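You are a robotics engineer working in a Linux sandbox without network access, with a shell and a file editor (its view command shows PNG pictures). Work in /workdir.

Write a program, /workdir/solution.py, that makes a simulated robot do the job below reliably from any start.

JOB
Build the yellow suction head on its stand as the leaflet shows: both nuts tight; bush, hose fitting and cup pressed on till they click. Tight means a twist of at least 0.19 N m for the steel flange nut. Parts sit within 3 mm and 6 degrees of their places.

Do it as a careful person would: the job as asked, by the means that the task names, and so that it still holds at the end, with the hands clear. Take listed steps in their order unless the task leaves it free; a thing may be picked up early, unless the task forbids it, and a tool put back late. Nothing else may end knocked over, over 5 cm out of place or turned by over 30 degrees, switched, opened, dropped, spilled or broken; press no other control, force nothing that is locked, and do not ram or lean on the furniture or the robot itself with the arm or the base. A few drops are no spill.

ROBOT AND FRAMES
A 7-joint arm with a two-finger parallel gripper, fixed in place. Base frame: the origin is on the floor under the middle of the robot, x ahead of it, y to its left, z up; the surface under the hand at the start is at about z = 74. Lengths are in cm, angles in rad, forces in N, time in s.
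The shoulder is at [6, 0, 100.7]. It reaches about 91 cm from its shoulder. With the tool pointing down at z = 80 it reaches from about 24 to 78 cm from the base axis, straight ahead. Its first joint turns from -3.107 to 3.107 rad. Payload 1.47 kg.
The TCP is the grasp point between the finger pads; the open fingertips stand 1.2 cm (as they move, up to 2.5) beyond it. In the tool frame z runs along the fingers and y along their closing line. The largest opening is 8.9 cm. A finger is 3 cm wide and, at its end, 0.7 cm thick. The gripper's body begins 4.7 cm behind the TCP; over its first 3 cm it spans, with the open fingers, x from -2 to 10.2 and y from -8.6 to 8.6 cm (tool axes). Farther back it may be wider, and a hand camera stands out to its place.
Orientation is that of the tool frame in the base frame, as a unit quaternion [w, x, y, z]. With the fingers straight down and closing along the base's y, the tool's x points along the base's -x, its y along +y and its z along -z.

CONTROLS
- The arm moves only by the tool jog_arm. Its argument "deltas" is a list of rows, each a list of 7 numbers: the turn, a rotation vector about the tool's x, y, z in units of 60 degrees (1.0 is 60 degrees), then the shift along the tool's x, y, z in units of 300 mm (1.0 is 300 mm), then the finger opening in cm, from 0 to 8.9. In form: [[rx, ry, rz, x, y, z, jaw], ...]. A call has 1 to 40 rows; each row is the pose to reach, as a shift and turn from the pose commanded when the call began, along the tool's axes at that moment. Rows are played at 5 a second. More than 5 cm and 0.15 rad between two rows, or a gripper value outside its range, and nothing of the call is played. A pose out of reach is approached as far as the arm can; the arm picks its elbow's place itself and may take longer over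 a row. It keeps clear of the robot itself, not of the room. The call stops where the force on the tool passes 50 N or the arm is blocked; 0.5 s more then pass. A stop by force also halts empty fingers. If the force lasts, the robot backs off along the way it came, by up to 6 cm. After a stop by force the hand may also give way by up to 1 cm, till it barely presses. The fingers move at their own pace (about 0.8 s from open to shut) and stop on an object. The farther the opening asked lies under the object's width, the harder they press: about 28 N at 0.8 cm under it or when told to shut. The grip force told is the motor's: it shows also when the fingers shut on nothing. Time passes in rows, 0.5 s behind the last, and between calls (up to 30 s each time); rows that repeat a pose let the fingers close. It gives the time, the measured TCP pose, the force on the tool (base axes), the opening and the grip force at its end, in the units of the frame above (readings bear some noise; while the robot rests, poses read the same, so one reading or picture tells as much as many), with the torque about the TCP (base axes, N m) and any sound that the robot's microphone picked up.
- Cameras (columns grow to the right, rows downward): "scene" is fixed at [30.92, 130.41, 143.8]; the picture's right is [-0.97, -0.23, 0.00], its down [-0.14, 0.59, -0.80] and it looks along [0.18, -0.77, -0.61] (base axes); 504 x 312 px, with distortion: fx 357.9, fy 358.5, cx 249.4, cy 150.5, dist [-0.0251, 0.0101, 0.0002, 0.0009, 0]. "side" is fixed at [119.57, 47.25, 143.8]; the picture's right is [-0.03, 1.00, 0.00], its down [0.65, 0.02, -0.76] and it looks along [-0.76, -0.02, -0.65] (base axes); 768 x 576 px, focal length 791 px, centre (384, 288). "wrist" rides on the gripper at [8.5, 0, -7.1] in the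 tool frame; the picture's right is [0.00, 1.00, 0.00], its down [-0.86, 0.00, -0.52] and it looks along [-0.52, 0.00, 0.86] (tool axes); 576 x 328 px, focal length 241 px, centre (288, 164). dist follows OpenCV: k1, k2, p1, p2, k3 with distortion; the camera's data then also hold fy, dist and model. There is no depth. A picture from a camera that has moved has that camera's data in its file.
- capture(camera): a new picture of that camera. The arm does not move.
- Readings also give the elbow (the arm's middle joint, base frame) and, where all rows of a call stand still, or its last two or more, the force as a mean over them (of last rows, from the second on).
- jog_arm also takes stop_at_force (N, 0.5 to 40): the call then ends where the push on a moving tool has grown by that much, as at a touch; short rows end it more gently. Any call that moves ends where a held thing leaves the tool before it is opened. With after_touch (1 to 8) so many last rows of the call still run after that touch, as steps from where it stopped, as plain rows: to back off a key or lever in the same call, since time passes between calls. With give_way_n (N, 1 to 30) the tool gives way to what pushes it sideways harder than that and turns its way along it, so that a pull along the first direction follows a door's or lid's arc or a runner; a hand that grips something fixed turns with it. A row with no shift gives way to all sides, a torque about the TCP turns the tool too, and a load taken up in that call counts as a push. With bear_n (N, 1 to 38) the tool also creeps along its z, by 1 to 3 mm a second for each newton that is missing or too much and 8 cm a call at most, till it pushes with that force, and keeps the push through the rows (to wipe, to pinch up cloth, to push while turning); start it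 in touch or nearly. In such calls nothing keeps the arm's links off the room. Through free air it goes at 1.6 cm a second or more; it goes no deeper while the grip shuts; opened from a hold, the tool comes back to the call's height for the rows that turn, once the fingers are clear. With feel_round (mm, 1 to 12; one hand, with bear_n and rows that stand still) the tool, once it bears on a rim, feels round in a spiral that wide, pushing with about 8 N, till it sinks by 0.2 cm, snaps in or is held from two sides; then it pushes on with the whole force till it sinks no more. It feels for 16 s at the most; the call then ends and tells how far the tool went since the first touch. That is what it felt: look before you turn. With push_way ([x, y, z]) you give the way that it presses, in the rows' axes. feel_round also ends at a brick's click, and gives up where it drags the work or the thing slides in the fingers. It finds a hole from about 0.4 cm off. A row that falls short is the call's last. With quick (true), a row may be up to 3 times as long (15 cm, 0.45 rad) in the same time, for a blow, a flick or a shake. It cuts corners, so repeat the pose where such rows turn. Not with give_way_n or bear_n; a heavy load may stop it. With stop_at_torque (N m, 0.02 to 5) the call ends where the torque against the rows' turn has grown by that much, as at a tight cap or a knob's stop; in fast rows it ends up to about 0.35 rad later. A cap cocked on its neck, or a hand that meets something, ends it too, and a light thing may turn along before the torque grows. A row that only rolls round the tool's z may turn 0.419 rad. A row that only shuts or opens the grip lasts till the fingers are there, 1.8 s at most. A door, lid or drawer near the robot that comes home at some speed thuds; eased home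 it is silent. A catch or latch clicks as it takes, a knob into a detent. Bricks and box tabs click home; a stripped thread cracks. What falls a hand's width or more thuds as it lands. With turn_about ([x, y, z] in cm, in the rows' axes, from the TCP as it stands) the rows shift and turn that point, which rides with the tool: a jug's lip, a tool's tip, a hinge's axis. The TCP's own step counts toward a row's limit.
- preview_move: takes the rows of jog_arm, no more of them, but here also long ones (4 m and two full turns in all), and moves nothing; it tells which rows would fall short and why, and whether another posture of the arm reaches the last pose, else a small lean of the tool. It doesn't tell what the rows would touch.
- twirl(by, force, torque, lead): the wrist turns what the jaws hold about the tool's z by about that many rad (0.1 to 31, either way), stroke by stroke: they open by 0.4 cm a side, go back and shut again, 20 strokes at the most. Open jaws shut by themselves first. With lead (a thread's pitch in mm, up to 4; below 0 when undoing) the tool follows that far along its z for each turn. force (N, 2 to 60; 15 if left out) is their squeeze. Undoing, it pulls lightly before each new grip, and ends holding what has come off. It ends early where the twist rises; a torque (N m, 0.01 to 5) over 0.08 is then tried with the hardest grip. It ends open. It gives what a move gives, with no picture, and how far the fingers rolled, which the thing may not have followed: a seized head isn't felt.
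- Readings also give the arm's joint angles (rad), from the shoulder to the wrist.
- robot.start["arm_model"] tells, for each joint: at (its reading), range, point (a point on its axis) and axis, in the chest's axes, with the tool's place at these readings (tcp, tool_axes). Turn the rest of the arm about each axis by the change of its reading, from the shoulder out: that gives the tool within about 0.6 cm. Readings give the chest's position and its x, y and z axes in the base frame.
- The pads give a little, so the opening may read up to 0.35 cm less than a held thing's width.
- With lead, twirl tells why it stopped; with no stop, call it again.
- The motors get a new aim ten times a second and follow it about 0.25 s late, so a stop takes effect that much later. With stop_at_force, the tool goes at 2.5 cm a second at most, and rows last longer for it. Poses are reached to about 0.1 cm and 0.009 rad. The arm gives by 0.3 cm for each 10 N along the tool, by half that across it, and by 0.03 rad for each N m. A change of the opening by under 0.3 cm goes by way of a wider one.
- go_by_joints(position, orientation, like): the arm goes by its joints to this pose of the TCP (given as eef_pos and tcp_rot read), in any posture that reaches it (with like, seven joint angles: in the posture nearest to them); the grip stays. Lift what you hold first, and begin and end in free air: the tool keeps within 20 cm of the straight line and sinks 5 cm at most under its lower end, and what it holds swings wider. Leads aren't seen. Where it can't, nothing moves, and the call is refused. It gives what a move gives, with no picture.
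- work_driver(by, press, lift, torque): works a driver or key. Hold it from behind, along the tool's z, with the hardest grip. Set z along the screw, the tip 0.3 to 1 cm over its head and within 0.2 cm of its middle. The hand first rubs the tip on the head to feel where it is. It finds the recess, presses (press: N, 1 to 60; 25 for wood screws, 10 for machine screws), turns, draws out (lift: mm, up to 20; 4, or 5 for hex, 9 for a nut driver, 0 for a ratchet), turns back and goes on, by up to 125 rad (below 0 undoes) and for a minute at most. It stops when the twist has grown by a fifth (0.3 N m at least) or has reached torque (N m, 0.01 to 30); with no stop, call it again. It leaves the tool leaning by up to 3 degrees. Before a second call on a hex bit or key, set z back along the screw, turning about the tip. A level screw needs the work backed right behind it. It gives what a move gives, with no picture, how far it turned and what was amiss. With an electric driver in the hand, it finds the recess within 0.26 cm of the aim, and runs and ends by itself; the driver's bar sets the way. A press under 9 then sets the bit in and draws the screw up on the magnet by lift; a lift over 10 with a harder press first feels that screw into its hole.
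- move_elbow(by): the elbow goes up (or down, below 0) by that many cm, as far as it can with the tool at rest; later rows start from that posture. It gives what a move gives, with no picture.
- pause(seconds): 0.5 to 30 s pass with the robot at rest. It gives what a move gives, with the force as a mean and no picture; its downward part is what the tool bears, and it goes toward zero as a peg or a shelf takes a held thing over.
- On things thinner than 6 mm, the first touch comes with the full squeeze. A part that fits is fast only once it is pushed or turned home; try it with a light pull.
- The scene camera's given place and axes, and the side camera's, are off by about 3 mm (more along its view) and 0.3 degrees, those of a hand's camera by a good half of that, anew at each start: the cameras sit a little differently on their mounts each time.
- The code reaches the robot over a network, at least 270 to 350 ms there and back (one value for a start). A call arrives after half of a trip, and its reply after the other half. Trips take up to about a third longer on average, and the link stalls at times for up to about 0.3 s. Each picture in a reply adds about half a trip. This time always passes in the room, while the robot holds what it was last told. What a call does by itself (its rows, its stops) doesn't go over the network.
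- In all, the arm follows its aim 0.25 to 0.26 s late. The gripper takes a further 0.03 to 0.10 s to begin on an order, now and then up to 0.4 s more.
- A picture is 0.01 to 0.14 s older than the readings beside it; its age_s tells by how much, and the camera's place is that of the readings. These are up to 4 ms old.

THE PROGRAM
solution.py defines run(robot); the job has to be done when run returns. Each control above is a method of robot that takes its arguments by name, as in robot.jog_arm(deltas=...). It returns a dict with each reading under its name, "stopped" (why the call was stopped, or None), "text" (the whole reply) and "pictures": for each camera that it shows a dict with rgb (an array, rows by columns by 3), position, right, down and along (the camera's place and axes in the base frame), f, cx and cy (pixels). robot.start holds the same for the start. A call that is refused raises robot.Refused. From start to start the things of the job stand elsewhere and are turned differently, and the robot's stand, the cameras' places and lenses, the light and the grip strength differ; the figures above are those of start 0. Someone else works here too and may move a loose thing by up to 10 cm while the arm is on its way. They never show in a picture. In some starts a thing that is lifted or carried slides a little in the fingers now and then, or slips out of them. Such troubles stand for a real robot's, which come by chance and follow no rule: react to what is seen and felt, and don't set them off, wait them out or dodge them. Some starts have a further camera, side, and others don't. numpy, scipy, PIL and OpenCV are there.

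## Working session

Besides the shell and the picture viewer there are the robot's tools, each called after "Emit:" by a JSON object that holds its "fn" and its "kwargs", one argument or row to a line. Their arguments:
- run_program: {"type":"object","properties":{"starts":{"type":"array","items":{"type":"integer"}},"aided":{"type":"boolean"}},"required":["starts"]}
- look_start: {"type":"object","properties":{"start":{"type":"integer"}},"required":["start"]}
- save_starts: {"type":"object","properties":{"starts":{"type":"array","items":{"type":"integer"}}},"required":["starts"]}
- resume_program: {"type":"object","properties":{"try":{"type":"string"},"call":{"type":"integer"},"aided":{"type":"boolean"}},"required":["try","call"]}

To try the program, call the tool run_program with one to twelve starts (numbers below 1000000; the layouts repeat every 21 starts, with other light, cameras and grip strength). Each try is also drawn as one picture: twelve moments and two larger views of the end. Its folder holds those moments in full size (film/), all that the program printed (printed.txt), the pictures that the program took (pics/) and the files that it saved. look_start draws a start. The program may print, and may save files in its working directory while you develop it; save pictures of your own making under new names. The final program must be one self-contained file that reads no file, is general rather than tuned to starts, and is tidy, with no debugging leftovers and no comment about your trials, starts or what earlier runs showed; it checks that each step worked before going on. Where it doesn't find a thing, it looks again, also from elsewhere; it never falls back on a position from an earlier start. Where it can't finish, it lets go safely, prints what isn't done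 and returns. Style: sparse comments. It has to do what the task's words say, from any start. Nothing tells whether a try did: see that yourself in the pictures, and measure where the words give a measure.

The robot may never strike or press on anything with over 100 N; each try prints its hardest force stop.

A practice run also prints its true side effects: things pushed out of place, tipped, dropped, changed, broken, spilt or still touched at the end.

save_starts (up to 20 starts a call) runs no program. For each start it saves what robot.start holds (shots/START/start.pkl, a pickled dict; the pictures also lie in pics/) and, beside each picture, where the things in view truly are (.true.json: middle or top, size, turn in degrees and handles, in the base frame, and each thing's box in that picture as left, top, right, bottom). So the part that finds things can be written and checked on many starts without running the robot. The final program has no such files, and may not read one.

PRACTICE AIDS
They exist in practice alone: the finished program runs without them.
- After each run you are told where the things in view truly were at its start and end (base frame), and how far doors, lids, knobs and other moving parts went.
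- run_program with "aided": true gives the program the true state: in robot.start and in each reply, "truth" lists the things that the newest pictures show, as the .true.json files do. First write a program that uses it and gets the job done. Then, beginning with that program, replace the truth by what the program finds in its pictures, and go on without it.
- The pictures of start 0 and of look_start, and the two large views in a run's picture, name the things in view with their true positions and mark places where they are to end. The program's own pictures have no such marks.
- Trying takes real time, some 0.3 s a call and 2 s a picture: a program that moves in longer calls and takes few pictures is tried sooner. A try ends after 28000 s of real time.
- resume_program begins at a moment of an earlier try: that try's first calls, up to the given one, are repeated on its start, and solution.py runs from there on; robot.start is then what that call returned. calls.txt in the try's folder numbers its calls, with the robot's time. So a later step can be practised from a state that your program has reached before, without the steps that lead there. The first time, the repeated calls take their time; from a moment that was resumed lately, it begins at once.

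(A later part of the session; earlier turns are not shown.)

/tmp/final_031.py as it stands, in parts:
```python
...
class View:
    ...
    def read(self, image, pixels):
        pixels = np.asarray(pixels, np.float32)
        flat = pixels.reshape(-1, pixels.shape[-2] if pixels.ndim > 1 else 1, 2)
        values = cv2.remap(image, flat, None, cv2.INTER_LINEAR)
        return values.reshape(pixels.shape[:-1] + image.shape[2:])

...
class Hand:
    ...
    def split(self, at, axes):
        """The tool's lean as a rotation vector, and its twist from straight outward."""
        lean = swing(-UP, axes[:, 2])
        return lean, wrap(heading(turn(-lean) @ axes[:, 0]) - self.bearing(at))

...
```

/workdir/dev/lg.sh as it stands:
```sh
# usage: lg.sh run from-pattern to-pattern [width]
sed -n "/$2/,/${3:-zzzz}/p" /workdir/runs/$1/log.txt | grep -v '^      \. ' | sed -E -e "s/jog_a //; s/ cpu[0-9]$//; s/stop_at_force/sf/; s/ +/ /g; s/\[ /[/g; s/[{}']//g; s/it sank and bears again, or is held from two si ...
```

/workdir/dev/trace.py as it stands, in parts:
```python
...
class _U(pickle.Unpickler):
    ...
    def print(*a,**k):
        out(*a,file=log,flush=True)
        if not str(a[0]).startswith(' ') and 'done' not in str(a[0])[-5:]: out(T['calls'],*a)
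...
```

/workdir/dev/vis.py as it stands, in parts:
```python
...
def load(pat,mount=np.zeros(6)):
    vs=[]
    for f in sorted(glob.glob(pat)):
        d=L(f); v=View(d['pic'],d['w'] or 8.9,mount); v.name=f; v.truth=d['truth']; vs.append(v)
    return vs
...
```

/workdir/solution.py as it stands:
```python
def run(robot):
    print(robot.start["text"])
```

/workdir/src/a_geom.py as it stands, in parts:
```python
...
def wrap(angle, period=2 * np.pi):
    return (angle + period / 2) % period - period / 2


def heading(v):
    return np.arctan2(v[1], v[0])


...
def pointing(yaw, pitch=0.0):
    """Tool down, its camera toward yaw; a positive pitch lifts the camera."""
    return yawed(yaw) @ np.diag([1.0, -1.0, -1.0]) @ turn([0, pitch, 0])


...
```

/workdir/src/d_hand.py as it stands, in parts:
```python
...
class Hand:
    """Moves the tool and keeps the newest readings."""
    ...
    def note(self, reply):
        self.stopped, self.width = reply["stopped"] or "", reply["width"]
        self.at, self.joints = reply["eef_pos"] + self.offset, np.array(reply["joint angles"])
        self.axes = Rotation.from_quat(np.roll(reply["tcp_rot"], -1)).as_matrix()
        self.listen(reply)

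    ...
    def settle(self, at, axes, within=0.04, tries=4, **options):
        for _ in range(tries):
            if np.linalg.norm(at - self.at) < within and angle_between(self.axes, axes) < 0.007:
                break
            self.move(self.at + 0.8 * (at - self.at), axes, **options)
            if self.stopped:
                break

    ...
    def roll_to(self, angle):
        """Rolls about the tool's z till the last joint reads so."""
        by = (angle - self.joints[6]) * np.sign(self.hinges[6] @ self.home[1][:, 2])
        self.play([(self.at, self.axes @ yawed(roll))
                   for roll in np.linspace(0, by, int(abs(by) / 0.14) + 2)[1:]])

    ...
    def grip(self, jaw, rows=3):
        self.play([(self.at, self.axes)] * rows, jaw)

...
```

Emit:
{"fn": "resume_program", "kwargs": {
  "try": "032_start406",
  "call": 146
}}

```text
start 406: the program ran to its end; ended at 535 s after 0 calls; force stops 0; side effects: none; picture: runs/034_start406/film.png
truly, at the start (base frame, cm): flange disc middle [43.5, 29.4, 75.2], turned -35.0 degrees; suction arm middle [21.8, 57.6, 76.1], turned 45.0 degrees; cup stem middle [49.1, 42.0, 76.9], turned 102.0 degrees; steel flange nut middle [23.5, 46.8, 75.5], turned -45.0 degrees; steel flange nut middle [27.7, 42.6, 75.5], turned -45.0 degrees; guide bush middle [48.2, 35.2, 75.8], turned -97.0 degrees; hose fitting middle [53.5, 44.9, 75.4], turned 124.0 degrees; suction cup middle [31.9, 38.3, 75.9], turned -45.0 degrees; flange stand middle [35.3, 47.7, 78.7], turned -45.0 degrees; suction head board middle [34.6, 45.3, 75.5], turned -45.0 degrees; riser block middle [50.3, 21.7, 75.4], turned -43.0 degrees
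truly, at the end (base frame, cm): flange disc middle [31.6, 50.1, 80.2], turned -41.0 degrees; suction arm middle [35.1, 47.0, 81.1], turned -41.0 degrees; cup stem middle [49.1, 42.0, 76.9], turned 102.0 degrees; steel flange nut middle [29.9, 48.3, 82.3], turned -114.0 degrees; steel flange nut middle [27.7, 42.6, 75.5], turned -45.0 degrees; guide bush middle [48.2, 35.2, 75.8], turned -97.0 degrees; hose fitting middle [53.5, 44.9, 75.4], turned 124.0 degrees; suction cup middle [31.9, 38.3, 75.9], turned -45.0 degrees; flange stand middle [34.9, 47.2, 78.7], turned -41.0 degrees; suction head board middle [34.6, 45.3, 75.5], turned -45.0 degrees; grey spacer middle [56.8, 54.5, 74.8], turned -45.0 degrees; metal card middle [62.0, 53.8, 74.3], turned -45.0 degrees; grey spacer middle [61.0, 58.7, 74.8], turned -45.0 degrees; metal card middle [62.1, 53.8, 74.2], turned -45.0 degrees; metal card middle [62.1, 53.7, 74.0], turned -45.0 degrees; riser block middle [50.3, 21.7, 75.4], turned -43.0 degrees
t: 534.6
eef_pos: [29.92, 48.32, 84.85]
tcp_rot: [0.012, 0.998, 0.053, 0.006]
force: [-0.6, -0.5, 0.0]
mean force: [0.05, 0.05, -0.02]
torque: [-0.01, -0.01, -0.01]
width: 3.68
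grasp_force: 0.0
joint angles: [0.862, 0.389, 0.281, 1.901, -0.164, 0.887, 1.124]
elbow: [15.13, 13.09, 125.88]
chest position: [0.01, -0.0, 100.7]
chest axes: [[1.0, 0.0, 0.0], [0.0, 1.0, 0.0], [0.0, 0.0, 1.0]]
fingers rolled: 10.455
strokes: 8
```

Emit:
{"fn": "resume_program", "kwargs": {
  "try": "032_start406",
  "call": 143
}}

```text
start 406: the program ran to its end; ended at 460 s after 0 calls; force stops 0; side effects: none; picture: runs/035_start406/film.png
truly, at the start (base frame, cm): flange disc middle [43.5, 29.4, 75.2], turned -35.0 degrees; suction arm middle [21.8, 57.6, 76.1], turned 45.0 degrees; cup stem middle [49.1, 42.0, 76.9], turned 102.0 degrees; steel flange nut middle [23.5, 46.8, 75.5], turned -45.0 degrees; steel flange nut middle [27.7, 42.6, 75.5], turned -45.0 degrees; guide bush middle [48.2, 35.2, 75.8], turned -97.0 degrees; hose fitting middle [53.5, 44.9, 75.4], turned 124.0 degrees; suction cup middle [31.9, 38.3, 75.9], turned -45.0 degrees; flange stand middle [35.3, 47.7, 78.7], turned -45.0 degrees; suction head board middle [34.6, 45.3, 75.5], turned -45.0 degrees; riser block middle [50.3, 21.7, 75.4], turned -43.0 degrees
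truly, at the end (base frame, cm): flange disc middle [32.1, 50.9, 80.2], turned -45.0 degrees; suction arm middle [35.4, 47.5, 81.1], turned -45.0 degrees; cup stem middle [49.1, 42.0, 76.9], turned 102.0 degrees; steel flange nut middle [30.3, 49.2, 82.3], turned 175.0 degrees; steel flange nut middle [27.7, 42.6, 75.5], turned -45.0 degrees; guide bush middle [48.2, 35.2, 75.8], turned -97.0 degrees; hose fitting middle [53.5, 44.9, 75.4], turned 124.0 degrees; suction cup middle [31.9, 38.3, 75.9], turned -45.0 degrees; flange stand middle [35.3, 47.8, 78.7], turned -45.0 degrees; suction head board middle [34.6, 45.3, 75.5], turned -45.0 degrees; grey spacer middle [56.8, 54.5, 74.8], turned -45.0 degrees; grey spacer middle [61.0, 58.7, 74.8], turned -45.0 degrees; metal card middle [62.0, 53.8, 74.3], turned -45.0 degrees; metal card middle [62.1, 53.8, 74.2], turned -45.0 degrees; metal card middle [62.1, 53.7, 74.0], turned -45.0 degrees; riser block middle [50.3, 21.7, 75.4], turned -43.0 degrees
t: 460.1
eef_pos: [30.31, 49.12, 84.86]
tcp_rot: [0.003, -0.69, 0.723, -0.006]
force: [-0.6, -0.5, 0.0]
mean force: [0.0, 0.06, -0.02]
torque: [-0.01, -0.01, -0.01]
width: 3.68
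grasp_force: 0.0
joint angles: [1.112, 0.391, 0.003, 1.883, -0.017, 0.866, 2.745]
elbow: [13.03, 14.59, 125.78]
chest position: [0.01, -0.0, 100.7]
chest axes: [[1.0, 0.0, 0.0], [0.0, 1.0, 0.0], [0.0, 0.0, 1.0]]
fingers rolled: 16.057
strokes: 6
```

Emit:
{"fn": "resume_program", "kwargs": {
  "try": "032_start406",
  "call": 140
}}

```text
start 406: the program ran to its end; ended at 398 s after 0 calls; force stops 0; side effects: none; picture: runs/036_start406/film.png
truly, at the start (base frame, cm): flange disc middle [43.5, 29.4, 75.2], turned -35.0 degrees; suction arm middle [21.8, 57.6, 76.1], turned 45.0 degrees; cup stem middle [49.1, 42.0, 76.9], turned 102.0 degrees; steel flange nut middle [23.5, 46.8, 75.5], turned -45.0 degrees; steel flange nut middle [27.7, 42.6, 75.5], turned -45.0 degrees; guide bush middle [48.2, 35.2, 75.8], turned -97.0 degrees; hose fitting middle [53.5, 44.9, 75.4], turned 124.0 degrees; suction cup middle [31.9, 38.3, 75.9], turned -45.0 degrees; flange stand middle [35.3, 47.7, 78.7], turned -45.0 degrees; suction head board middle [34.6, 45.3, 75.5], turned -45.0 degrees; riser block middle [50.3, 21.7, 75.4], turned -43.0 degrees
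truly, at the end (base frame, cm): flange disc middle [32.1, 50.9, 80.2], turned -45.0 degrees; suction arm middle [35.4, 47.5, 81.0], turned -45.0 degrees; cup stem middle [49.1, 42.0, 76.9], turned 102.0 degrees; steel flange nut middle [30.3, 49.2, 82.6], turned 16.0 degrees; steel flange nut middle [27.7, 42.6, 75.5], turned -45.0 degrees; guide bush middle [48.2, 35.2, 75.8], turned -97.0 degrees; hose fitting middle [53.5, 44.9, 75.4], turned 124.0 degrees; suction cup middle [31.9, 38.3, 75.9], turned -45.0 degrees; flange stand middle [35.3, 47.8, 78.7], turned -45.0 degrees; suction head board middle [34.6, 45.3, 75.5], turned -45.0 degrees; grey spacer middle [56.8, 54.5, 74.8], turned -45.0 degrees; grey spacer middle [61.0, 58.7, 74.8], turned -45.0 degrees; metal card middle [62.0, 53.8, 74.3], turned -45.0 degrees; metal card middle [62.1, 53.8, 74.2], turned -45.0 degrees; metal card middle [62.1, 53.7, 74.0], turned -45.0 degrees; riser block middle [50.3, 21.7, 75.4], turned -43.0 degrees
t: 397.5
eef_pos: [30.31, 49.16, 85.1]
tcp_rot: [-0.007, 0.81, -0.587, -0.005]
force: [-0.6, -0.5, 0.0]
mean force: [0.03, 0.08, -0.02]
torque: [-0.01, -0.01, -0.01]
width: 3.68
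grasp_force: 0.0
joint angles: [1.063, 0.382, 0.052, 1.894, -0.016, 0.852, 2.375]
elbow: [13.33, 14.09, 125.88]
chest position: [0.01, -0.0, 100.7]
chest axes: [[1.0, 0.0, 0.0], [0.0, 1.0, 0.0], [0.0, 0.0, 1.0]]
fingers rolled: 17.994
strokes: 7
```

Emit:
{"fn": "resume_program", "kwargs": {
  "try": "032_start406",
  "call": 145
}}

```text
start 406: the program ran to its end; ended at 464 s after 0 calls; force stops 0; side effects: head nut0 is still touched; picture: runs/037_start406/film.png
truly, at the start (base frame, cm): flange disc middle [43.5, 29.4, 75.2], turned -35.0 degrees; suction arm middle [21.8, 57.6, 76.1], turned 45.0 degrees; cup stem middle [49.1, 42.0, 76.9], turned 102.0 degrees; steel flange nut middle [23.5, 46.8, 75.5], turned -45.0 degrees; steel flange nut middle [27.7, 42.6, 75.5], turned -45.0 degrees; guide bush middle [48.2, 35.2, 75.8], turned -97.0 degrees; hose fitting middle [53.5, 44.9, 75.4], turned 124.0 degrees; suction cup middle [31.9, 38.3, 75.9], turned -45.0 degrees; flange stand middle [35.3, 47.7, 78.7], turned -45.0 degrees; suction head board middle [34.6, 45.3, 75.5], turned -45.0 degrees; riser block middle [50.3, 21.7, 75.4], turned -43.0 degrees
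truly, at the end (base frame, cm): flange disc middle [32.1, 50.9, 80.2], turned -45.0 degrees; suction arm middle [35.4, 47.5, 81.1], turned -45.0 degrees; cup stem middle [49.1, 42.0, 76.9], turned 102.0 degrees; steel flange nut middle [30.3, 49.2, 82.3], turned 175.0 degrees; steel flange nut middle [27.7, 42.6, 75.5], turned -45.0 degrees; guide bush middle [48.2, 35.2, 75.8], turned -97.0 degrees; hose fitting middle [53.5, 44.9, 75.4], turned 124.0 degrees; suction cup middle [31.9, 38.3, 75.9], turned -45.0 degrees; flange stand middle [35.3, 47.7, 78.7], turned -45.0 degrees; suction head board middle [34.6, 45.3, 75.5], turned -45.0 degrees; grey spacer middle [56.8, 54.5, 74.8], turned -45.0 degrees; grey spacer middle [61.0, 58.7, 74.8], turned -45.0 degrees; metal card middle [62.0, 53.8, 74.3], turned -45.0 degrees; metal card middle [62.1, 53.8, 74.2], turned -45.0 degrees; metal card middle [62.1, 53.7, 74.0], turned -45.0 degrees; riser block middle [50.3, 21.7, 75.4], turned -43.0 degrees
t: 463.4
eef_pos: [30.3, 49.09, 84.87]
tcp_rot: [-0.003, -0.69, 0.723, -0.006]
force: [-1.3, 1.9, 0.1]
mean force: [-0.61, 2.48, 0.03]
torque: [0.03, -0.04, 0.0]
width: 2.4
grasp_force: 28.0
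joint angles: [1.108, 0.396, 0.005, 1.873, -0.014, 0.881, 2.74]
elbow: [13.13, 14.69, 125.68]
joints allow a turn about the tool's z of: [0.349, -6.283]
chest position: [0.01, 0.01, 100.7]
chest axes: [[1.0, 0.0, 0.0], [0.0, 1.0, -0.0001], [0.0, 0.0001, 1.0]]
```

```bash
cd /workdir && cp /tmp/final_031.py solution.py && python3 - <<'E'
import glob,re,numpy as np
for d in sorted(glob.glob('runs/02[4-9]_*')+glob.glob('runs/03[13]_*')):
    try: L=open(d+'/log.txt').read().split('\n')
    except: continue
    C={int(c[0]):float(c[1]) for c in (l.split() for l in open(d+'/calls.txt'))}
    s=open(d+'/solution.py').read(); tq=re.search(r'NUT_TORQUE.*= *(.*)',s)[1][:18]
    out=''
    for l in L:
        if 'twirl' in l:
            m=re.search(r'\[(\d+)\].*at\[(.*?)\].*w([\d.]+) .*rolled: ([\d.]+)(.*)',l)
            if not m: continue
            n=int(m[1]); out+=f" {float(m[4]):.0f}/{C[n]-C[n-1]:.0f}s"+('' if not m[5].strip() else ' R|' if 'rose to the torque' in m[5] else ' '+m[5][12:30]+'|')
    print(d[5:].replace('start',''),tq[:9],out)
E
grep -h -o "stopped: it turns.*" runs/*/log.txt | sort | uniq -c; grep -h -o "about [0-9.]* N m.*" -r runs/*/printed.txt runs/*/log.txt | sort | uniq -c | head
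```

```text
024_15 1.0, 0.3 
024_23 1.0, 0.3  18/60s 17/60s 3/40s R| 18/60s 18/68s 2/25s R|
024_38 1.0, 0.3  18/60s 18/68s 2/22s R| 18/61s 18/67s 2/24s R|
024_7 1.0, 0.3  18/60s 18/68s 5/38s it turns too hard,|
026_107 1.0, 0.3  18/60s 18/68s 3/34s R| 18/60s 18/68s 2/25s R|
026_108 1.0, 0.3  18/60s 18/68s 2/24s R| 18/60s 18/68s 2/25s R|
026_115 1.0, 0.3  18/60s 18/68s 2/35s R| 18/60s 18/67s 2/25s R|
026_116 1.0, 0.3  18/60s 18/68s 5/36s R| 18/60s 18/67s 2/24s R|
026_120 1.0, 0.3  18/61s 18/66s 2/25s R| 18/60s 18/68s 2/31s R|
026_122 1.0, 0.3  18/60s 18/67s 2/25s R| 18/60s 18/69s 2/24s R|
027_210 1.0, 0.3  18/62s 16/60s 5/35s R| 18/60s 18/67s 3/25s R|
027_211 1.0, 0.3  18/61s 18/69s 3/25s R| 18/60s 18/68s 2/33s R|
027_212 1.0, 0.3  18/59s 18/68s 3/26s R| 18/60s 18/68s 4/37s R|
027_213 1.0, 0.3  18/60s 18/69s 2/24s R| 18/60s 18/67s 2/25s R|
027_214 1.0, 0.3  18/60s 18/68s 2/24s R| 18/62s 17/60s 4/35s R|
027_215 1.0, 0.3  18/60s 18/69s 7/57s R| 18/60s 18/68s 2/33s R|
027_216 1.0, 0.3 
027_217 1.0, 0.3  18/61s 16/60s 5/42s R| 18/60s 18/69s 3/24s R|
027_218 1.0, 0.3  18/60s 18/68s 2/24s R| 18/61s 17/61s 4/35s R|
027_219 1.0, 0.3  18/61s 18/68s 2/25s R| 18/60s 18/68s 13/85s R|
027_220 1.0, 0.3  18/61s 18/69s 3/25s R| 18/60s 18/68s 2/33s R|
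027_221 1.0, 0.3  18/62s 18/68s 17/65s 16/67s 6/48s R| 18/60s 18/68s 8/48s it turns too hard,|
028_216 1.0, 0.3  18/62s 18/67s 2/32s R| 18/60s 18/68s 2/25s R|
028_22 1.0, 0.3  18/61s 17/60s 5/35s R| 18/58s 18/68s 3/33s R|
028_222 1.0, 0.3  18/60s 18/68s 3/26s R| 18/60s 18/68s 14/64s 16/64s 14/82s 4/29s R|
028_223 1.0, 0.3  18/60s 17/60s 8/68s 3/35s R| 18/62s 16/60s 4/34s R|
028_224 1.0, 0.3  18/60s 18/68s 2/23s R| 18/60s 18/68s 2/25s R|
028_225 1.0, 0.3  18/60s 18/68s 2/32s R| 18/60s 18/68s 2/25s R|
028_226 1.0, 0.3  18/60s 18/69s 2/37s the grip shut on n| 7/42s it turns too hard,| 18/60s 18/68s 2/25s R|
028_227 1.0, 0.3  18/60s 18/68s 3/28s it turns too hard,| 18/61s 18/68s 3/24s R|
028_228 1.0, 0.3  18/60s 18/67s 3/25s R| 18/62s 16/60s 4/35s R|
028_229 1.0, 0.3  18/60s 18/67s 7/67s R|
028_230 1.0, 0.3  18/62s 16/60s 10/66s R| 18/60s 18/67s 3/26s R|
029_300 1.0, 0.3,  18/61s 17/59s 7/62s R| 18/61s 17/60s 6/37s R|
029_301 1.0, 0.3,  18/60s 18/68s 7/38s R| 18/60s 18/68s 3/32s R|
029_302 1.0, 0.3,  18/62s 17/61s 11/60s 15/78s 10/60s R| 18/60s 18/68s 16/74s 14/62s 16/63s 16/63s 4/42s R|
029_303 1.0, 0.3,  18/60s 18/67s 2/25s R| 18/60s 18/68s 2/22s R|
029_304 1.0, 0.3,  18/60s 18/67s 2/34s R| 18/60s 18/68s 3/34s R|
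029_305 1.0, 0.3,  18/60s 18/68s 5/47s R| 18/60s 18/67s 3/24s R|
029_306 1.0, 0.3,  18/62s 17/59s 12/70s 13/64s 13/62s 14/79s R| 18/60s 18/68s 2/33s R|
029_307 1.0, 0.3,  18/61s 17/60s 9/59s 6/69s 14/80s R|
029_308 1.0, 0.3,  18/59s 18/67s 2/22s R| 18/60s 18/67s 2/33s R|
029_309 1.0, 0.3,  18/59s 18/67s 2/25s R| 18/61s 18/68s 2/24s R|
029_310 1.0, 0.3, 
029_311 1.0, 0.3,  18/60s 18/68s 2/23s R| 18/60s 18/67s 2/24s R|
031_415 1.0, 0.28  18/62s 17/60s 4/41s R| 18/60s 18/68s 3/26s R|
033_406 1.0, 0.28  18/60s 16/60s 4/42s R| 18/60s 17/59s 4/42s R|
      1 stopped: it turns too hard, or the strokes slip, at about 0.27 N m 
      3 stopped: it turns too hard, or the strokes slip, at about 0.28 N m 
      1 stopped: it turns too hard, or the strokes slip, at about 0.29 N m 
      1 about 0.27 N m 
      3 about 0.28 N m 
      1 about 0.29 N m 
```

```bash
cd /workdir && cat > solution.py <<'E'
import numpy as np
np.set_printoptions(precision=2,suppress=True,linewidth=200)
def run(robot):
    def roll(a,jaw,n=None,**k):
        n=n or int(abs(a)/0.3)+1
        return robot.jog_arm(deltas=[[0,0,a*(i+1)/n/(np.pi/3),0,0,0,jaw] for i in range(n)]+[[0,0,a/(np.pi/3),0,0,0,jaw]]*3,**k)
    def show(r,s=''): print(s,np.array(r['eef_pos']),'F',np.array(r.get('mean force',r['force'])),'T',r['torque'],'w',r['width'],r['grasp_force'],'q',r['joint angles'][2],r['joint angles'][6],r['stopped'] or '')
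    roll(0,3.6); show(roll(-3.0,3.6)); show(roll(0,0))
    for i in range(3): show(roll(0.9,0))
    roll(0,3.6); show(roll(-2.7,3.6)); show(roll(0,0))
    for i in range(22): show(roll(0.13,0))
    roll(0,3.6)
E
```

```text
(no output)
```

Emit:
{"fn": "resume_program", "kwargs": {
  "try": "032_start406",
  "call": 145
}}

```text
start 406: the program ran to its end; ended at 524 s after 32 calls; force stops 0; side effects: none; picture: runs/038_start406/film.png
truly, at the start (base frame, cm): flange disc middle [43.5, 29.4, 75.2], turned -35.0 degrees; suction arm middle [21.8, 57.6, 76.1], turned 45.0 degrees; cup stem middle [49.1, 42.0, 76.9], turned 102.0 degrees; steel flange nut middle [23.5, 46.8, 75.5], turned -45.0 degrees; steel flange nut middle [27.7, 42.6, 75.5], turned -45.0 degrees; guide bush middle [48.2, 35.2, 75.8], turned -97.0 degrees; hose fitting middle [53.5, 44.9, 75.4], turned 124.0 degrees; suction cup middle [31.9, 38.3, 75.9], turned -45.0 degrees; flange stand middle [35.3, 47.7, 78.7], turned -45.0 degrees; suction head board middle [34.6, 45.3, 75.5], turned -45.0 degrees; riser block middle [50.3, 21.7, 75.4], turned -43.0 degrees
truly, at the end (base frame, cm): flange disc middle [32.0, 50.7, 80.2], turned -43.0 degrees; suction arm middle [35.3, 47.3, 81.1], turned -44.0 degrees; cup stem middle [49.1, 42.0, 76.9], turned 102.0 degrees; steel flange nut middle [30.2, 48.9, 82.3], turned -88.0 degrees; steel flange nut middle [27.8, 42.6, 75.5], turned -45.0 degrees; guide bush middle [48.3, 35.2, 75.8], turned -97.0 degrees; hose fitting middle [53.5, 44.9, 75.4], turned 124.0 degrees; suction cup middle [32.0, 38.3, 75.9], turned -45.0 degrees; flange stand middle [35.2, 47.6, 78.7], turned -44.0 degrees; suction head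 board middle [34.7, 45.3, 75.5], turned -45.0 degrees; grey spacer middle [56.8, 54.5, 74.8], turned -45.0 degrees; grey spacer middle [61.0, 58.7, 74.8], turned -45.0 degrees; metal card middle [62.0, 53.8, 74.3], turned -45.0 degrees; metal card middle [62.1, 53.8, 74.2], turned -45.0 degrees; metal card middle [62.1, 53.7, 74.0], turned -45.0 degrees; riser block middle [50.3, 21.7, 75.4], turned -43.0 degrees
 T [-0.02, 0.02, 0.04] w 2.39 27.9 q 0.487 -0.087 
 [30.32 49.17 84.89] F [-2.31  1.93 -0.08] T [0.12, 0.09, 0.04] w 2.39 27.8 q 0.339 0.75 
 [30.32 49.18 84.88] F [-2.75  2.61 -0.19] T [0.06, 0.06, -0.01] w 2.39 28.4 q 0.192 1.604 
 [30.33 49.17 84.87] F [-0.88  3.44  0.03] T [0.08, -0.02, 0.06] w 2.34 28.2 q 0.052 2.457 
 [30.39 49.11 84.88] F [-0.1  -0.23  0.01] T [0.03, 0.0, -0.03] w 3.6 0.1 q 0.485 -0.084 
 [30.32 49.13 84.9 ] F [-1.28  0.24  0.14] T [0.01, 0.04, 0.03] w 2.4 27.8 q 0.485 -0.086 
 [30.32 49.14 84.9 ] F [-0.78  0.18 -0.19] T [-0.02, 0.04, -0.02] w 2.4 27.7 q 0.464 0.03 
 [30.33 49.14 84.89] F [-2.42 -0.49  0.38] T [-0.03, -0.01, 0.04] w 2.4 27.7 q 0.443 0.15 
 [30.32 49.14 84.89] F [-3.02 -0.78  0.35] T [0.08, 0.18, -0.02] w 2.4 27.9 q 0.421 0.274 
 [30.33 49.15 84.89] F [-2.6   0.27 -0.17] T [-0.03, -0.02, 0.03] w 2.4 27.8 q 0.4 0.396 
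 [30.33 49.15 84.89] F [-2.33  2.8   0.07] T [0.03, 0.03, -0.01] w 2.4 27.3 q 0.379 0.515 
 [30.33 49.15 84.89] F [-2.85 -0.41 -0.04] T [-0.02, 0.06, 0.03] w 2.4 28.1 q 0.358 0.639 
 [30.32 49.14 84.89] F [-2.61  1.54  0.19] T [0.06, 0.08, -0.01] w 2.4 27.7 q 0.335 0.766 
 [30.33 49.15 84.88] F [-2.96 -0.27  0.69] T [-0.07, 0.03, 0.07] w 2.4 28.1 q 0.314 0.883 
 [30.33 49.16 84.88] F [-3.38 -0.46  1.23] T [0.06, 0.06, 0.08] w 2.4 27.5 q 0.293 1.009 
 [30.36 49.16 84.88] F [-2.99  1.4   0.67] T [0.01, 0.02, 0.1] w 2.4 27.5 q 0.274 1.126 
 [30.39 49.16 84.88] F [-1.52  2.07  0.57] T [0.13, -0.03, -0.01] w 2.4 28.3 q 0.251 1.253 
 [30.4  49.13 84.88] F [-1.58  2.99  0.92] T [0.16, 0.04, 0.03] w 2.4 27.9 q 0.232 1.367 
 [30.47 49.12 84.86] F [-0.04  0.29  2.47] T [-0.03, 0.05, -0.01] w 2.35 27.9 q 0.208 1.503 
 [30.51 49.08 84.83] F [0.43 0.23 2.2 ] T [0.02, 0.01, 0.01] w 2.33 27.7 q 0.187 1.621 
 [30.47 49.06 84.82] F [2.11 0.71 1.33] T [0.14, -0.09, 0.04] w 2.29 28.4 q 0.168 1.742 
 [30.43 49.02 84.82] F [2.94 0.4  1.02] T [-0.04, 0.01, 0.06] w 2.31 27.8 q 0.147 1.866 
 [30.32 49.   84.83] F [ 2.47 -1.68  1.23] T [0.07, -0.21, 0.19] w 2.31 27.6 q 0.126 1.993 
 [30.26 49.01 84.79] F [-0.38 -2.89  0.71] T [0.06, -0.09, 0.21] w 2.31 27.2 q 0.108 2.11 
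 [30.23 49.03 84.72] F [-2.01 -4.38  0.86] T [-0.07, 0.01, 0.16] w 2.35 28.2 q 0.087 2.238 
 [30.23 48.98 84.7 ] F [-2.68 -2.24 -1.43] T [0.07, -0.02, 0.09] w 2.35 27.9 q 0.07 2.354 
 [30.21 48.99 84.73] F [-3.32 -4.46 -1.6 ] T [-0.13, 0.07, 0.09] w 2.38 28.1 q 0.047 2.487 
 [30.23 49.03 84.77] F [-3.88 -4.28 -1.21] T [0.03, 0.04, 0.0] w 2.37 28.2 q 0.03 2.601
```

```bash
cd /workdir && cat > solution.py <<'E'
import numpy as np
np.set_printoptions(precision=2,suppress=True,linewidth=200)
def run(robot):
    def truth():
        t=robot.capture(camera='wrist')['truth']
        n=[x for x in t if 'nut' in x['name'] and x['centre'][2]>81]; s=[x for x in t if x['name']=='flange stand']
        return n[0],s[0] if s else None
    n,s=truth(); print(n)
    for tq in (0.08,0.12,0.16,0.2,0.22,0.24,0.26,0.28):
        r=robot.twirl(by=8,force=20,torque=tq,lead=1.0)
        n,s=truth()
        print(tq,r['text'].split('chest axes')[1].split('\n',1)[1].replace('\n',' | ')[:150],'t',r['t'],'nut',n['centre'],n.get('turn',n.get('yaw')),'stand',s and s.get('turn',s.get('yaw')))
E
python3 -c "
import json,glob;print(json.load(open(glob.glob('shots/0/**/*wrist*.true.json',recursive=True)[0])).__repr__()[:600])"
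```

```text
{'time_s': 0.0, 'things': [{'name': 'flange disc', 'centre': [57.6, 22.3, 75.2], 'size': [6.8, 6.8, 0.8], 'yaw': -35.0, 'tilt': 0, 'foot_top_z': [74.8, 75.6], 'box': [193, 169, 231, 201]}, {'name': 'suction arm', 'centre': [36.0, 50.6, 76.1], 'size': [16.8, 7.4, 1.0], 'yaw': 45.0, 'tilt': 0, 'foot_top_z': [75.6, 76.6], 'box': [342, 1, 429, 109]}, {'name': 'cup stem', 'centre': [67.0, 30.9, 76.9], 'size': [1.6, 1.8, 4.3], 'yaw': 95.0, 'tilt': 0, 'foot_top_z': [74.8, 79.1], 'box': [255, 220, 264, 237]}, {'name': 'steel flange nut', 'centre': [41.6, 36.6, 75.5], 'size': [2.4, 2.3, 1.4], 'yaw': 57
```

Emit:
{"fn": "resume_program", "kwargs": {
  "try": "032_start406",
  "call": 145,
  "aided": true
}}

```text
start 406: the program ran to its end; ended at 663 s after 17 calls; force stops 1, the hardest at 50 N; side effects: none; picture: runs/039_start406/film.png
truly, at the start (base frame, cm): flange disc middle [43.5, 29.4, 75.2], turned -35.0 degrees; suction arm middle [21.8, 57.6, 76.1], turned 45.0 degrees; cup stem middle [49.1, 42.0, 76.9], turned 102.0 degrees; steel flange nut middle [23.5, 46.8, 75.5], turned -45.0 degrees; steel flange nut middle [27.7, 42.6, 75.5], turned -45.0 degrees; guide bush middle [48.2, 35.2, 75.8], turned -97.0 degrees; hose fitting middle [53.5, 44.9, 75.4], turned 124.0 degrees; suction cup middle [31.9, 38.3, 75.9], turned -45.0 degrees; flange stand middle [35.3, 47.7, 78.7], turned -45.0 degrees; suction head board middle [34.6, 45.3, 75.5], turned -45.0 degrees; riser block middle [50.3, 21.7, 75.4], turned -43.0 degrees
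truly, at the end (base frame, cm): flange disc middle [30.5, 48.4, 80.2], turned -33.0 degrees; suction arm middle [34.3, 45.6, 81.1], turned -35.0 degrees; cup stem middle [49.0, 42.0, 76.9], turned 102.0 degrees; steel flange nut middle [29.1, 46.3, 82.3], turned -87.0 degrees; steel flange nut middle [27.7, 42.6, 75.5], turned -45.0 degrees; guide bush middle [48.2, 35.3, 75.8], turned -97.0 degrees; hose fitting middle [53.5, 44.9, 75.4], turned 124.0 degrees; suction cup middle [31.9, 38.4, 75.9], turned -45.0 degrees; flange stand middle [34.2, 45.9, 78.7], turned -34.0 degrees; suction head board middle [34.6, 45.3, 75.5], turned -45.0 degrees; grey spacer middle [56.8, 54.5, 74.8], turned -45.0 degrees; riser block middle [50.3, 21.7, 75.4], turned -43.0 degrees; metal card middle [62.0, 53.8, 74.3], turned -45.0 degrees; metal card middle [62.1, 53.8, 74.2], turned -45.0 degrees; metal card middle [62.1, 53.7, 74.0], turned -45.0 degrees; grey spacer middle [61.0, 58.7, 74.8], turned -45.0 degrees
{'name': 'steel flange nut', 'centre': [30.3, 49.2, 82.3], 'size': [2.4, 2.3, 1.4], 'yaw': 175.0, 'tilt': 0, 'foot_top_z': [81.6, 83.0]}
0.08 fingers rolled: 3.648 | strokes: 4 | stopped: the twist at the wrist rose to the torque asked for t 496.9 nut [30.3, 49.2, 82.3] -40.0 stand -45.0
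0.12 fingers rolled: 0.035 | strokes: 2 | stopped: the twist at the wrist rose to the torque asked for t 509.0 nut [30.3, 49.2, 82.3] -43.0 stand -45.0
0.16 fingers rolled: 0.035 | strokes: 2 | stopped: the twist at the wrist rose to the torque asked for t 521.2 nut [30.3, 49.2, 82.3] -50.0 stand -45.0
0.2 fingers rolled: 0.035 | strokes: 2 | stopped: the twist at the wrist rose to the torque asked for t 533.5 nut [30.3, 49.1, 82.3] -56.0 stand -45.0
0.22 fingers rolled: 4.485 | strokes: 6 | stopped: the twist at the wrist rose to the torque asked for t 572.1 nut [29.9, 48.2, 82.3] -81.0 stand -41.0
0.24 fingers rolled: 2.164 | strokes: 5 | stopped: the twist at the wrist rose to the torque asked for t 611.8 nut [29.6, 47.5, 82.3] -80.0 stand -38.0
0.26 stops so far: 1, the hardest at 50 N | stopped: the force on the tool passed its limit at 50 N (the readings are from after the stop); the commanded p t 659.1 nut [29.1, 46.3, 82.3] -95.0 stand -34.0
0.28 stops so far: 1, the hardest at 50 N | fingers rolled: 0.0 | strokes: 0 | stopped: the jaws are shut, and hold nothing t 662.0 nut [29.1, 46.3, 82.3] -88.0 stand -34.0
```

```bash
cd /workdir && cat > solution.py <<'E'
import numpy as np
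from scipy.spatial.transform import Rotation as R
np.set_printoptions(precision=2,suppress=True,linewidth=200)
def run(robot):
    def truth():
        t=robot.capture(camera='wrist')['truth']
        n=[x for x in t if 'nut' in x['name'] and x['centre'][2]>81]; s=[x for x in t if x['name']=='flange stand']
        return f"rel {n[0]['yaw']-s[0]['yaw']} {n[0]['centre'][:2]}"
    def roll(a,jaw,n=None,rest=3,**k):
        n=n or int(abs(a)/0.3)+1
        return robot.jog_arm(deltas=[[0,0,a*(i+1)/n/(np.pi/3),0,0,0,jaw] for i in range(n)]+[[0,0,a/(np.pi/3),0,0,0,jaw]]*rest,**k)
    def yaw(r):
        x=R.from_quat(np.roll(r['tcp_rot'],-1)).as_matrix()[:,0]; return np.degrees(np.arctan2(x[1],x[0]))
    r=robot.twirl(by=8,force=20,torque=0.06,lead=1.0); print(r['stopped'],r['joint angles'][6],truth())
    roll(-r['joint angles'][6]-0.5,3.6)
    for tq in (0.08,0.12,0.16,0.2,0.2,0.24,0.24,0.28,0.28):
        a=roll(0,0,rest=5)
        r=roll(0.4,0,40,0,stop_at_torque=tq)
        roll(0,3.6)
        print(tq,'T0',a['torque'][2],'w',a['width'],r['width'],f"rolled {(yaw(a)-yaw(r)+180)%360-180:.0f}",'T',r['torque'][2],'F',r['force'],(r['stopped'] or '')[:20],truth())
E
```

```text
(no output)
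```

Emit:
{"fn": "resume_program", "kwargs": {
  "try": "032_start406",
  "call": 145,
  "aided": true
}}

```text
start 406: the program ran to its end; ended at 630 s after 39 calls; force stops 0; side effects: none; picture: runs/040_start406/film.png
truly, at the start (base frame, cm): flange disc middle [43.5, 29.4, 75.2], turned -35.0 degrees; suction arm middle [21.8, 57.6, 76.1], turned 45.0 degrees; cup stem middle [49.1, 42.0, 76.9], turned 102.0 degrees; steel flange nut middle [23.5, 46.8, 75.5], turned -45.0 degrees; steel flange nut middle [27.7, 42.6, 75.5], turned -45.0 degrees; guide bush middle [48.2, 35.2, 75.8], turned -97.0 degrees; hose fitting middle [53.5, 44.9, 75.4], turned 124.0 degrees; suction cup middle [31.9, 38.3, 75.9], turned -45.0 degrees; flange stand middle [35.3, 47.7, 78.7], turned -45.0 degrees; suction head board middle [34.6, 45.3, 75.5], turned -45.0 degrees; riser block middle [50.3, 21.7, 75.4], turned -43.0 degrees
truly, at the end (base frame, cm): flange disc middle [32.0, 50.9, 80.2], turned -44.0 degrees; suction arm middle [35.2, 47.5, 81.1], turned -46.0 degrees; cup stem middle [49.1, 42.1, 76.9], turned 102.0 degrees; steel flange nut middle [30.2, 49.1, 82.3], turned -66.0 degrees; steel flange nut middle [27.7, 42.7, 75.5], turned -45.0 degrees; guide bush middle [48.2, 35.3, 75.8], turned -97.0 degrees; hose fitting middle [53.5, 44.9, 75.4], turned 124.0 degrees; suction cup middle [32.0, 38.5, 75.9], turned -45.0 degrees; flange stand middle [35.2, 47.8, 78.7], turned -44.0 degrees; suction head board middle [34.7, 45.4, 75.5], turned -45.0 degrees; grey spacer middle [56.8, 54.5, 74.8], turned -45.0 degrees; grey spacer middle [61.0, 58.7, 74.8], turned -45.0 degrees; metal card middle [62.0, 53.8, 74.3], turned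 -45.0 degrees; metal card middle [62.1, 53.8, 74.2], turned -45.0 degrees; metal card middle [62.1, 53.7, 74.0], turned -45.0 degrees; riser block middle [50.3, 21.7, 75.4], turned -43.0 degrees
the twist at the wrist rose to the torque asked for 0.208 rel 13.0 [30.3, 49.2]
0.08 T0 -0.01 w 2.35 2.35 rolled 5 T 0.07 F [-1.0, -1.6, 3.8] stopped in row 10: t rel 8.0 [30.3, 49.2]
0.12 T0 0.01 w 2.36 2.36 rolled 10 T 0.04 F [0.6, 2.2, 0.4] stopped in row 20: t rel 0.0 [30.3, 49.2]
0.16 T0 0.06 w 2.4 2.4 rolled 23 T 0.07 F [-0.3, -1.1, -0.3]  rel -14.0 [30.3, 49.1]
0.2 T0 -0.06 w 2.34 2.27 rolled 23 T 0.07 F [1.3, -0.1, 5.0]  rel -16.0 [30.3, 49.1]
0.2 T0 0.05 w 2.38 2.38 rolled 23 T -0.01 F [0.0, -3.4, 0.4]  rel -28.0 [30.3, 49.1]
0.24 T0 0.01 w 2.39 2.27 rolled 23 T 0.13 F [0.1, -1.3, 3.0]  rel -25.0 [30.2, 49.1]
0.24 T0 0.09 w 2.37 2.42 rolled 23 T 0.05 F [1.9, -1.7, 0.2]  rel -30.0 [30.2, 49.1]
0.28 T0 -0.05 w 2.37 2.31 rolled 23 T 0.08 F [1.5, 0.4, -7.1]  rel -33.0 [30.2, 49.1]
0.28 T0 0.06 w 2.41 2.26 rolled 23 T 0.1 F [-1.9, -7.5, 3.0]  rel -23.0 [30.2, 49.1]
```

```bash
cd /workdir && cat src/a_geom.py src/b_view.py src/c_find.py src/d_hand.py > solution.py && cat >> solution.py <<'E'

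np.set_printoptions(precision=2,suppress=True,linewidth=200)
def run(robot):
    h=Hand(robot); at=np.array([30.31,49.16,84.86])
    def truth():
        t=robot.capture(camera='wrist')['truth']
        n=[x for x in t if 'nut' in x['name'] and x['centre'][2]>81]; s=[x for x in t if x['name']=='flange stand']
        return f"rel {n[0]['yaw']-s[0]['yaw']:.0f} {n[0]['centre'][:2]}"
    def tw(**k):
        r=robot.twirl(**k); h.note(r); m=re.search(r'rolled: ([-\d.]+)\nstrokes: (\d+)',r['text'])
        return f"{m[1]}/{m[2]} {'R' if 'rose' in h.stopped else h.stopped[-25:]} q{h.joints[6]:.1f}"
    def centre(): h.settle(at,pointing(heading(h.axes[:,0])),stop_at_force=4)
    for cyc in range(8):
        s=tw(by=8,force=20,torque=0.08,lead=1.0); print('cycle',s,truth())
        for k in range(4):
            h.roll_to(-1.5+0.83*((cyc+2*k)%4)); centre()
            s=tw(by=0.8,force=30,torque=0.26); print('    ',s,truth(),h.at-at)
            if h.stopped: break
        h.roll_to(1.0+0.1*cyc); centre(); h.grip(0,4); h.roll_to(-0.8); h.grip(3.6); centre()
E
```

```text
(no output)
```

Emit:
{"fn": "resume_program", "kwargs": {
  "try": "032_start406",
  "call": 145,
  "aided": true
}}

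```text
start 406: the program ran to its end; ended at 1248 s after 278 calls; force stops 0; side effects: head nut0 is still touched; picture: runs/041_start406/film.png
truly, at the start (base frame, cm): flange disc middle [43.5, 29.4, 75.2], turned -35.0 degrees; suction arm middle [21.8, 57.6, 76.1], turned 45.0 degrees; cup stem middle [49.1, 42.0, 76.9], turned 102.0 degrees; steel flange nut middle [23.5, 46.8, 75.5], turned -45.0 degrees; steel flange nut middle [27.7, 42.6, 75.5], turned -45.0 degrees; guide bush middle [48.2, 35.2, 75.8], turned -97.0 degrees; hose fitting middle [53.5, 44.9, 75.4], turned 124.0 degrees; suction cup middle [31.9, 38.3, 75.9], turned -45.0 degrees; flange stand middle [35.3, 47.7, 78.7], turned -45.0 degrees; suction head board middle [34.6, 45.3, 75.5], turned -45.0 degrees; riser block middle [50.3, 21.7, 75.4], turned -43.0 degrees
truly, at the end (base frame, cm): flange disc middle [31.6, 50.5, 80.2], turned -40.0 degrees; suction arm middle [35.1, 47.5, 81.1], turned -41.0 degrees; cup stem middle [49.2, 42.3, 76.9], turned 102.0 degrees; steel flange nut middle [29.9, 48.6, 82.3], turned -70.0 degrees; steel flange nut middle [27.8, 43.0, 75.5], turned -45.0 degrees; guide bush middle [48.3, 35.5, 75.8], turned -97.0 degrees; hose fitting middle [53.5, 44.9, 75.4], turned 124.0 degrees; suction cup middle [32.1, 38.7, 75.9], turned -45.0 degrees; flange stand middle [34.9, 47.6, 78.7], turned -41.0 degrees; suction head board middle [34.8, 45.6, 75.5], turned -45.0 degrees; grey spacer middle [56.8, 54.5, 74.8], turned -45.0 degrees; grey spacer middle [61.0, 58.7, 74.8], turned -45.0 degrees; metal card middle [62.0, 53.8, 74.3], turned -45.0 degrees; metal card middle [62.1, 53.8, 74.2], turned -45.0 degrees; metal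 card middle [62.1, 53.8, 74.1], turned -46.0 degrees; metal card middle [62.1, 53.7, 74.0], turned -45.0 degrees
cycle 3.648/4 R q-0.5 rel 0 [30.3, 49.2]
     0.803/1  q-0.7 rel -16 [30.3, 49.2] [ 0.06 -0.06  0.16]
     0.803/2  q0.9 rel -20 [30.2, 49.0] [-0.07 -0.28  0.2 ]
     0.803/1  q-0.6 rel -20 [30.2, 49.0] [-0.05 -0.24  0.04]
     0.803/1  q0.9 rel -29 [30.2, 49.0] [-0.08 -0.34 -0.23]
cycle 1.117/3 R q0.6 rel 7 [30.2, 49.0]
     0.803/2  q-0.3 rel -10 [30.2, 49.0] [-0.07 -0.09 -0.03]
     0.803/2  q1.7 rel -27 [30.2, 49.0] [ 0.07 -0.26  0.13]
     0.803/2  q-0.3 rel -18 [30.2, 48.9] [-0.12 -0.14  0.07]
     0.803/1  q1.7 rel -22 [30.2, 48.9] [ 0.02 -0.23  0.1 ]
cycle 1.536/3 R q0.0 rel 9 [30.2, 49.0]
     0.803/1  q0.9 rel -21 [30.2, 48.9] [ 0.1  -0.12 -0.14]
     0.803/1  q-0.6 rel -19 [30.2, 48.9] [-0.04 -0.33 -0.11]
     0.384/2 R q0.5 rel -17 [30.2, 48.9] [ 0.03 -0.05  0.07]
cycle 1.658/3 R q0.1 rel 7 [30.2, 49.0]
     0.803/1  q1.7 rel -15 [30.2, 49.0] [ 0.03 -0.23  0.1 ]
     0.803/2  q-0.3 rel -13 [30.1, 48.9] [-0.2  -0.06  0.03]
     0.803/1  q1.7 rel -18 [30.1, 48.9] [ 0.16 -0.27  0.16]
     0.803/2  q-0.2 rel -10 [30.1, 48.9] [-0.23 -0.12  0.21]
cycle 1.658/3 R q0.2 rel 8 [30.1, 48.9]
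     0.803/1  q-0.6 rel -15 [30.1, 48.9] [-0.11 -0.31  0.  ]
     0.803/2  q0.9 rel -26 [30.1, 48.8] [ 0.08 -0.2   0.04]
     0.803/1  q-0.6 rel -25 [30.0, 48.8] [-0.11 -0.7   0.08]
     0.803/2  q0.9 rel -25 [30.0, 48.7] [ 0.34 -0.47  0.23]
cycle 1.553/3 R q0.2 rel 6 [30.0, 48.8]
     0.803/2  q-0.3 rel -19 [30.0, 48.7] [-0.43 -0.15  0.02]
     0.803/1  q1.7 rel -34 [30.0, 48.7] [ 0.15 -0.56  0.  ]
     0.803/1  q0.2 rel -31 [30.0, 48.7] [-0.15 -0.03 -0.17]
     0.803/2  q1.7 rel -43 [29.9, 48.5] [ 0.03 -0.74 -0.02]
cycle 1.1/3 R q0.6 rel 3 [30.0, 48.6]
     0.803/1  q0.9 rel -31 [29.9, 48.6] [ 0.11 -0.41  0.11]
     0.192/2 R q-1.0 rel -31 [29.9, 48.5] [-0.38 -0.73 -0.12]
cycle 1.536/3 R q0.2 rel 6 [29.9, 48.6]
     0.803/1  q1.7 rel -21 [29.9, 48.6] [ 0.1  -0.8  -0.05]
     0.803/2  q0.3 rel -33 [29.9, 48.5] [-0.31 -0.19 -0.03]
     0.175/2 R q1.2 rel -30 [29.8, 48.5] [ 0.19 -0.61 -0.05]
```

```bash
cd /workdir && grep -h touch_base runs/033_start406/log.txt; python3 - <<'E'
import glob,re,numpy as np
# last-stage success against the true height of the tool
rows=[]
for d in sorted(glob.glob('runs/02[6-9]_*')+glob.glob('runs/03[13]_*')):
    t=open(d+'/log.txt').read()
    m=re.search(r'touch_base \[(.*?)\]',t); o=re.search(r'take_stock.* o\[(.*?)\] mount',t)
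    if not m: continue
    off=float(m[1].split()[2]); z0=float(o[1].split()[2]); seq=[]
    for l in t.split('\n'):
        if 'twirl' in l:
            m=re.search(r'at\[(.*?)\].*rolled: ([\d.]+)(.*)',l); seq.append((float(m[1].split()[2])+z0-off,float(m[2])))
            if m[3].strip():
                rows.append((seq[1][0] if len(seq)>1 else 0,seq[-1][0],sum(s[1] for s in seq),d[5:],off+74.8-z0)); seq=[]
rows.sort()
for k in range(0,len(rows),12):
    r=rows[k:k+12]; print(f"z2 {r[0][0]:.2f}-{r[-1][0]:.2f}",[round(x[2]) for x in r])
print(np.round(sorted(set(r[4] for r in rows)),2))
E
sed -i 's/at=np.array(\[30.31,49.16,84.86\])/at=np.array([30.31,49.16,84.56])/; s/for cyc in range(8)/for cyc in range(6)/; s/    for cyc in range(6):/    h.grip(3.6); centre()\n    for cyc in range(6):/' solution.py
```

```text
  [31 100s] touch_base [ 0.    0.   -0.07] cpu0
z2 0.00-84.64 [7, 41, 39, 39, 43, 38, 38, 38, 38, 38, 71, 101]
z2 84.64-84.71 [38, 38, 86, 38, 39, 42, 38, 38, 39, 38, 39, 39]
z2 84.71-84.75 [38, 41, 39, 64, 38, 39, 39, 38, 75, 39, 38, 39]
z2 84.76-84.81 [39, 39, 38, 44, 43, 38, 38, 38, 38, 49, 39, 39]
z2 84.81-84.84 [39, 38, 38, 38, 40, 38, 38, 39, 43, 38, 39, 38]
z2 84.84-84.93 [41, 45, 38, 38, 45, 39, 39, 38, 38, 38, 39, 39]
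z2 84.93-85.07 [38, 39, 38, 40, 38, 39, 38, 84, 38]
[0.   0.01 0.01 0.02 0.02 0.03 0.04 0.04 0.05 0.06]
```

Emit:
{"fn": "resume_program", "kwargs": {
  "try": "032_start406",
  "call": 145,
  "aided": true
}}

```text
start 406: the program ran to its end; ended at 918 s after 170 calls; force stops 0; side effects: none; picture: runs/042_start406/film.png
truly, at the start (base frame, cm): flange disc middle [43.5, 29.4, 75.2], turned -35.0 degrees; suction arm middle [21.8, 57.6, 76.1], turned 45.0 degrees; cup stem middle [49.1, 42.0, 76.9], turned 102.0 degrees; steel flange nut middle [23.5, 46.8, 75.5], turned -45.0 degrees; steel flange nut middle [27.7, 42.6, 75.5], turned -45.0 degrees; guide bush middle [48.2, 35.2, 75.8], turned -97.0 degrees; hose fitting middle [53.5, 44.9, 75.4], turned 124.0 degrees; suction cup middle [31.9, 38.3, 75.9], turned -45.0 degrees; flange stand middle [35.3, 47.7, 78.7], turned -45.0 degrees; suction head board middle [34.6, 45.3, 75.5], turned -45.0 degrees; riser block middle [50.3, 21.7, 75.4], turned -43.0 degrees
truly, at the end (base frame, cm): flange disc middle [32.0, 50.7, 80.2], turned -43.0 degrees; suction arm middle [35.3, 47.5, 81.1], turned -43.0 degrees; cup stem middle [49.1, 42.1, 76.9], turned 102.0 degrees; steel flange nut middle [30.2, 49.0, 82.3], turned 71.0 degrees; steel flange nut middle [27.7, 42.7, 75.5], turned -45.0 degrees; guide bush middle [48.2, 35.3, 75.8], turned -97.0 degrees; hose fitting middle [53.5, 44.9, 75.4], turned 124.0 degrees; suction cup middle [32.0, 38.5, 75.9], turned -45.0 degrees; flange stand middle [35.2, 47.7, 78.7], turned -44.0 degrees; suction head board middle [34.7, 45.4, 75.5], turned -45.0 degrees; grey spacer middle [56.8, 54.5, 74.8], turned -45.0 degrees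; grey spacer middle [61.0, 58.7, 74.8], turned -45.0 degrees; metal card middle [62.0, 53.8, 74.3], turned -45.0 degrees; metal card middle [62.1, 53.8, 74.2], turned -45.0 degrees; metal card middle [62.1, 53.8, 74.1], turned -46.0 degrees; metal card middle [62.1, 53.7, 74.0], turned -45.0 degrees
cycle 3.84/4 R q-0.4 rel -2 [30.3, 49.2]
     0.803/1  q-0.7 rel -32 [30.3, 49.1] [0.02 0.05 0.04]
     0.803/1  q0.8 rel -35 [30.3, 49.1] [ 0.07 -0.03  0.07]
     0.803/2  q-0.5 rel -31 [30.3, 49.1] [-0.02 -0.13  0.04]
     0.803/1  q0.9 rel -36 [30.2, 49.0] [ 0.05 -0.09  0.21]
cycle 1.134/3 R q0.6 rel 6 [30.2, 49.0]
     0.803/2  q-0.2 rel -21 [30.2, 49.0] [-0.07 -0.12 -0.02]
     0.803/1  q1.7 rel -39 [30.2, 49.0] [ 0.08 -0.17 -0.01]
     0.803/1  q0.2 rel -34 [30.2, 48.9] [-0.1  -0.12  0.05]
     0.803/2  q1.8 rel -33 [30.2, 48.8] [ 0.03 -0.36  0.16]
cycle 1.117/3 R q0.7 rel 3 [30.2, 48.9]
     0.803/1  q0.9 rel -32 [30.1, 48.8] [ 0.21 -0.13  0.08]
     0.0/2 R q-1.3 rel -15 [30.2, 48.8] [-0.22 -0.29 -0.07]
cycle 1.117/3 R q0.6 rel 8 [30.2, 48.9]
     0.419/2 R q1.4 rel -5 [30.2, 48.9] [ 0.02 -0.28  0.02]
cycle 1.536/3 R q0.1 rel 13 [30.2, 48.9]
     0.332/2 R q-0.9 rel -6 [30.2, 48.9] [-0.14 -0.25  0.04]
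cycle 1.536/3 R q0.1 rel 17 [30.2, 48.9]
     0.175/2 R q-0.3 rel -10 [30.2, 48.9] [-0.11 -0.07  0.01]
```

```bash
cd /workdir && cat src/a_geom.py src/b_view.py src/c_find.py src/d_hand.py > solution.py && cat >> solution.py <<'E'

np.set_printoptions(precision=2,suppress=True,linewidth=200)
def run(robot):
    h=Hand(robot); at=np.array([30.31,49.16,84.62])
    def truth():
        t=robot.capture(camera='wrist')['truth']
        n=[x for x in t if 'nut' in x['name'] and x['centre'][2]>81]; s=[x for x in t if x['name']=='flange stand']
        return (n[0]['yaw']-s[0]['yaw']+180)%360-180
    def centre(): h.settle(at,pointing(heading(h.axes[:,0])),stop_at_force=4)
    def roll(a,step,**k):
        n=int(abs(a)/step); y=heading(h.axes[:,0])
        r=robot.jog_arm(deltas=[[0,0,a*(i+1)/n/(np.pi/3),0,0,0,h.jaw] for i in range(n)],**k); h.note(r)
        return np.degrees(wrap(y-heading(h.axes[:,0]))),r['torque'][2]
    h.grip(3.6); centre(); h.note(robot.twirl(by=8,force=20,torque=0.08,lead=1.0)); print(truth())
    for cyc in range(3):
        for tq in (0.08,0.14,0.19,0.24,0.3):
            h.grip(3.6); h.roll_to(1.2-0.8*cyc); centre(); h.grip(0,4); roll(-np.radians(55-truth()),0.1); h.grip(3.6); centre(); h.grip(0,4)
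            a=truth(); w=h.width
            d,T=roll(1.8,0.045,stop_at_torque=tq); b=truth(); w2=h.width; st=h.stopped[:17]; h.grip(3.6)
            print(f"tq {tq} from {a:.0f} to {b:.0f} open {truth():.0f} fingers {d:.0f} slip {d-(a-b):.0f} T {T} w {w} {w2} {st}")
E
```

```text
(no output)
```

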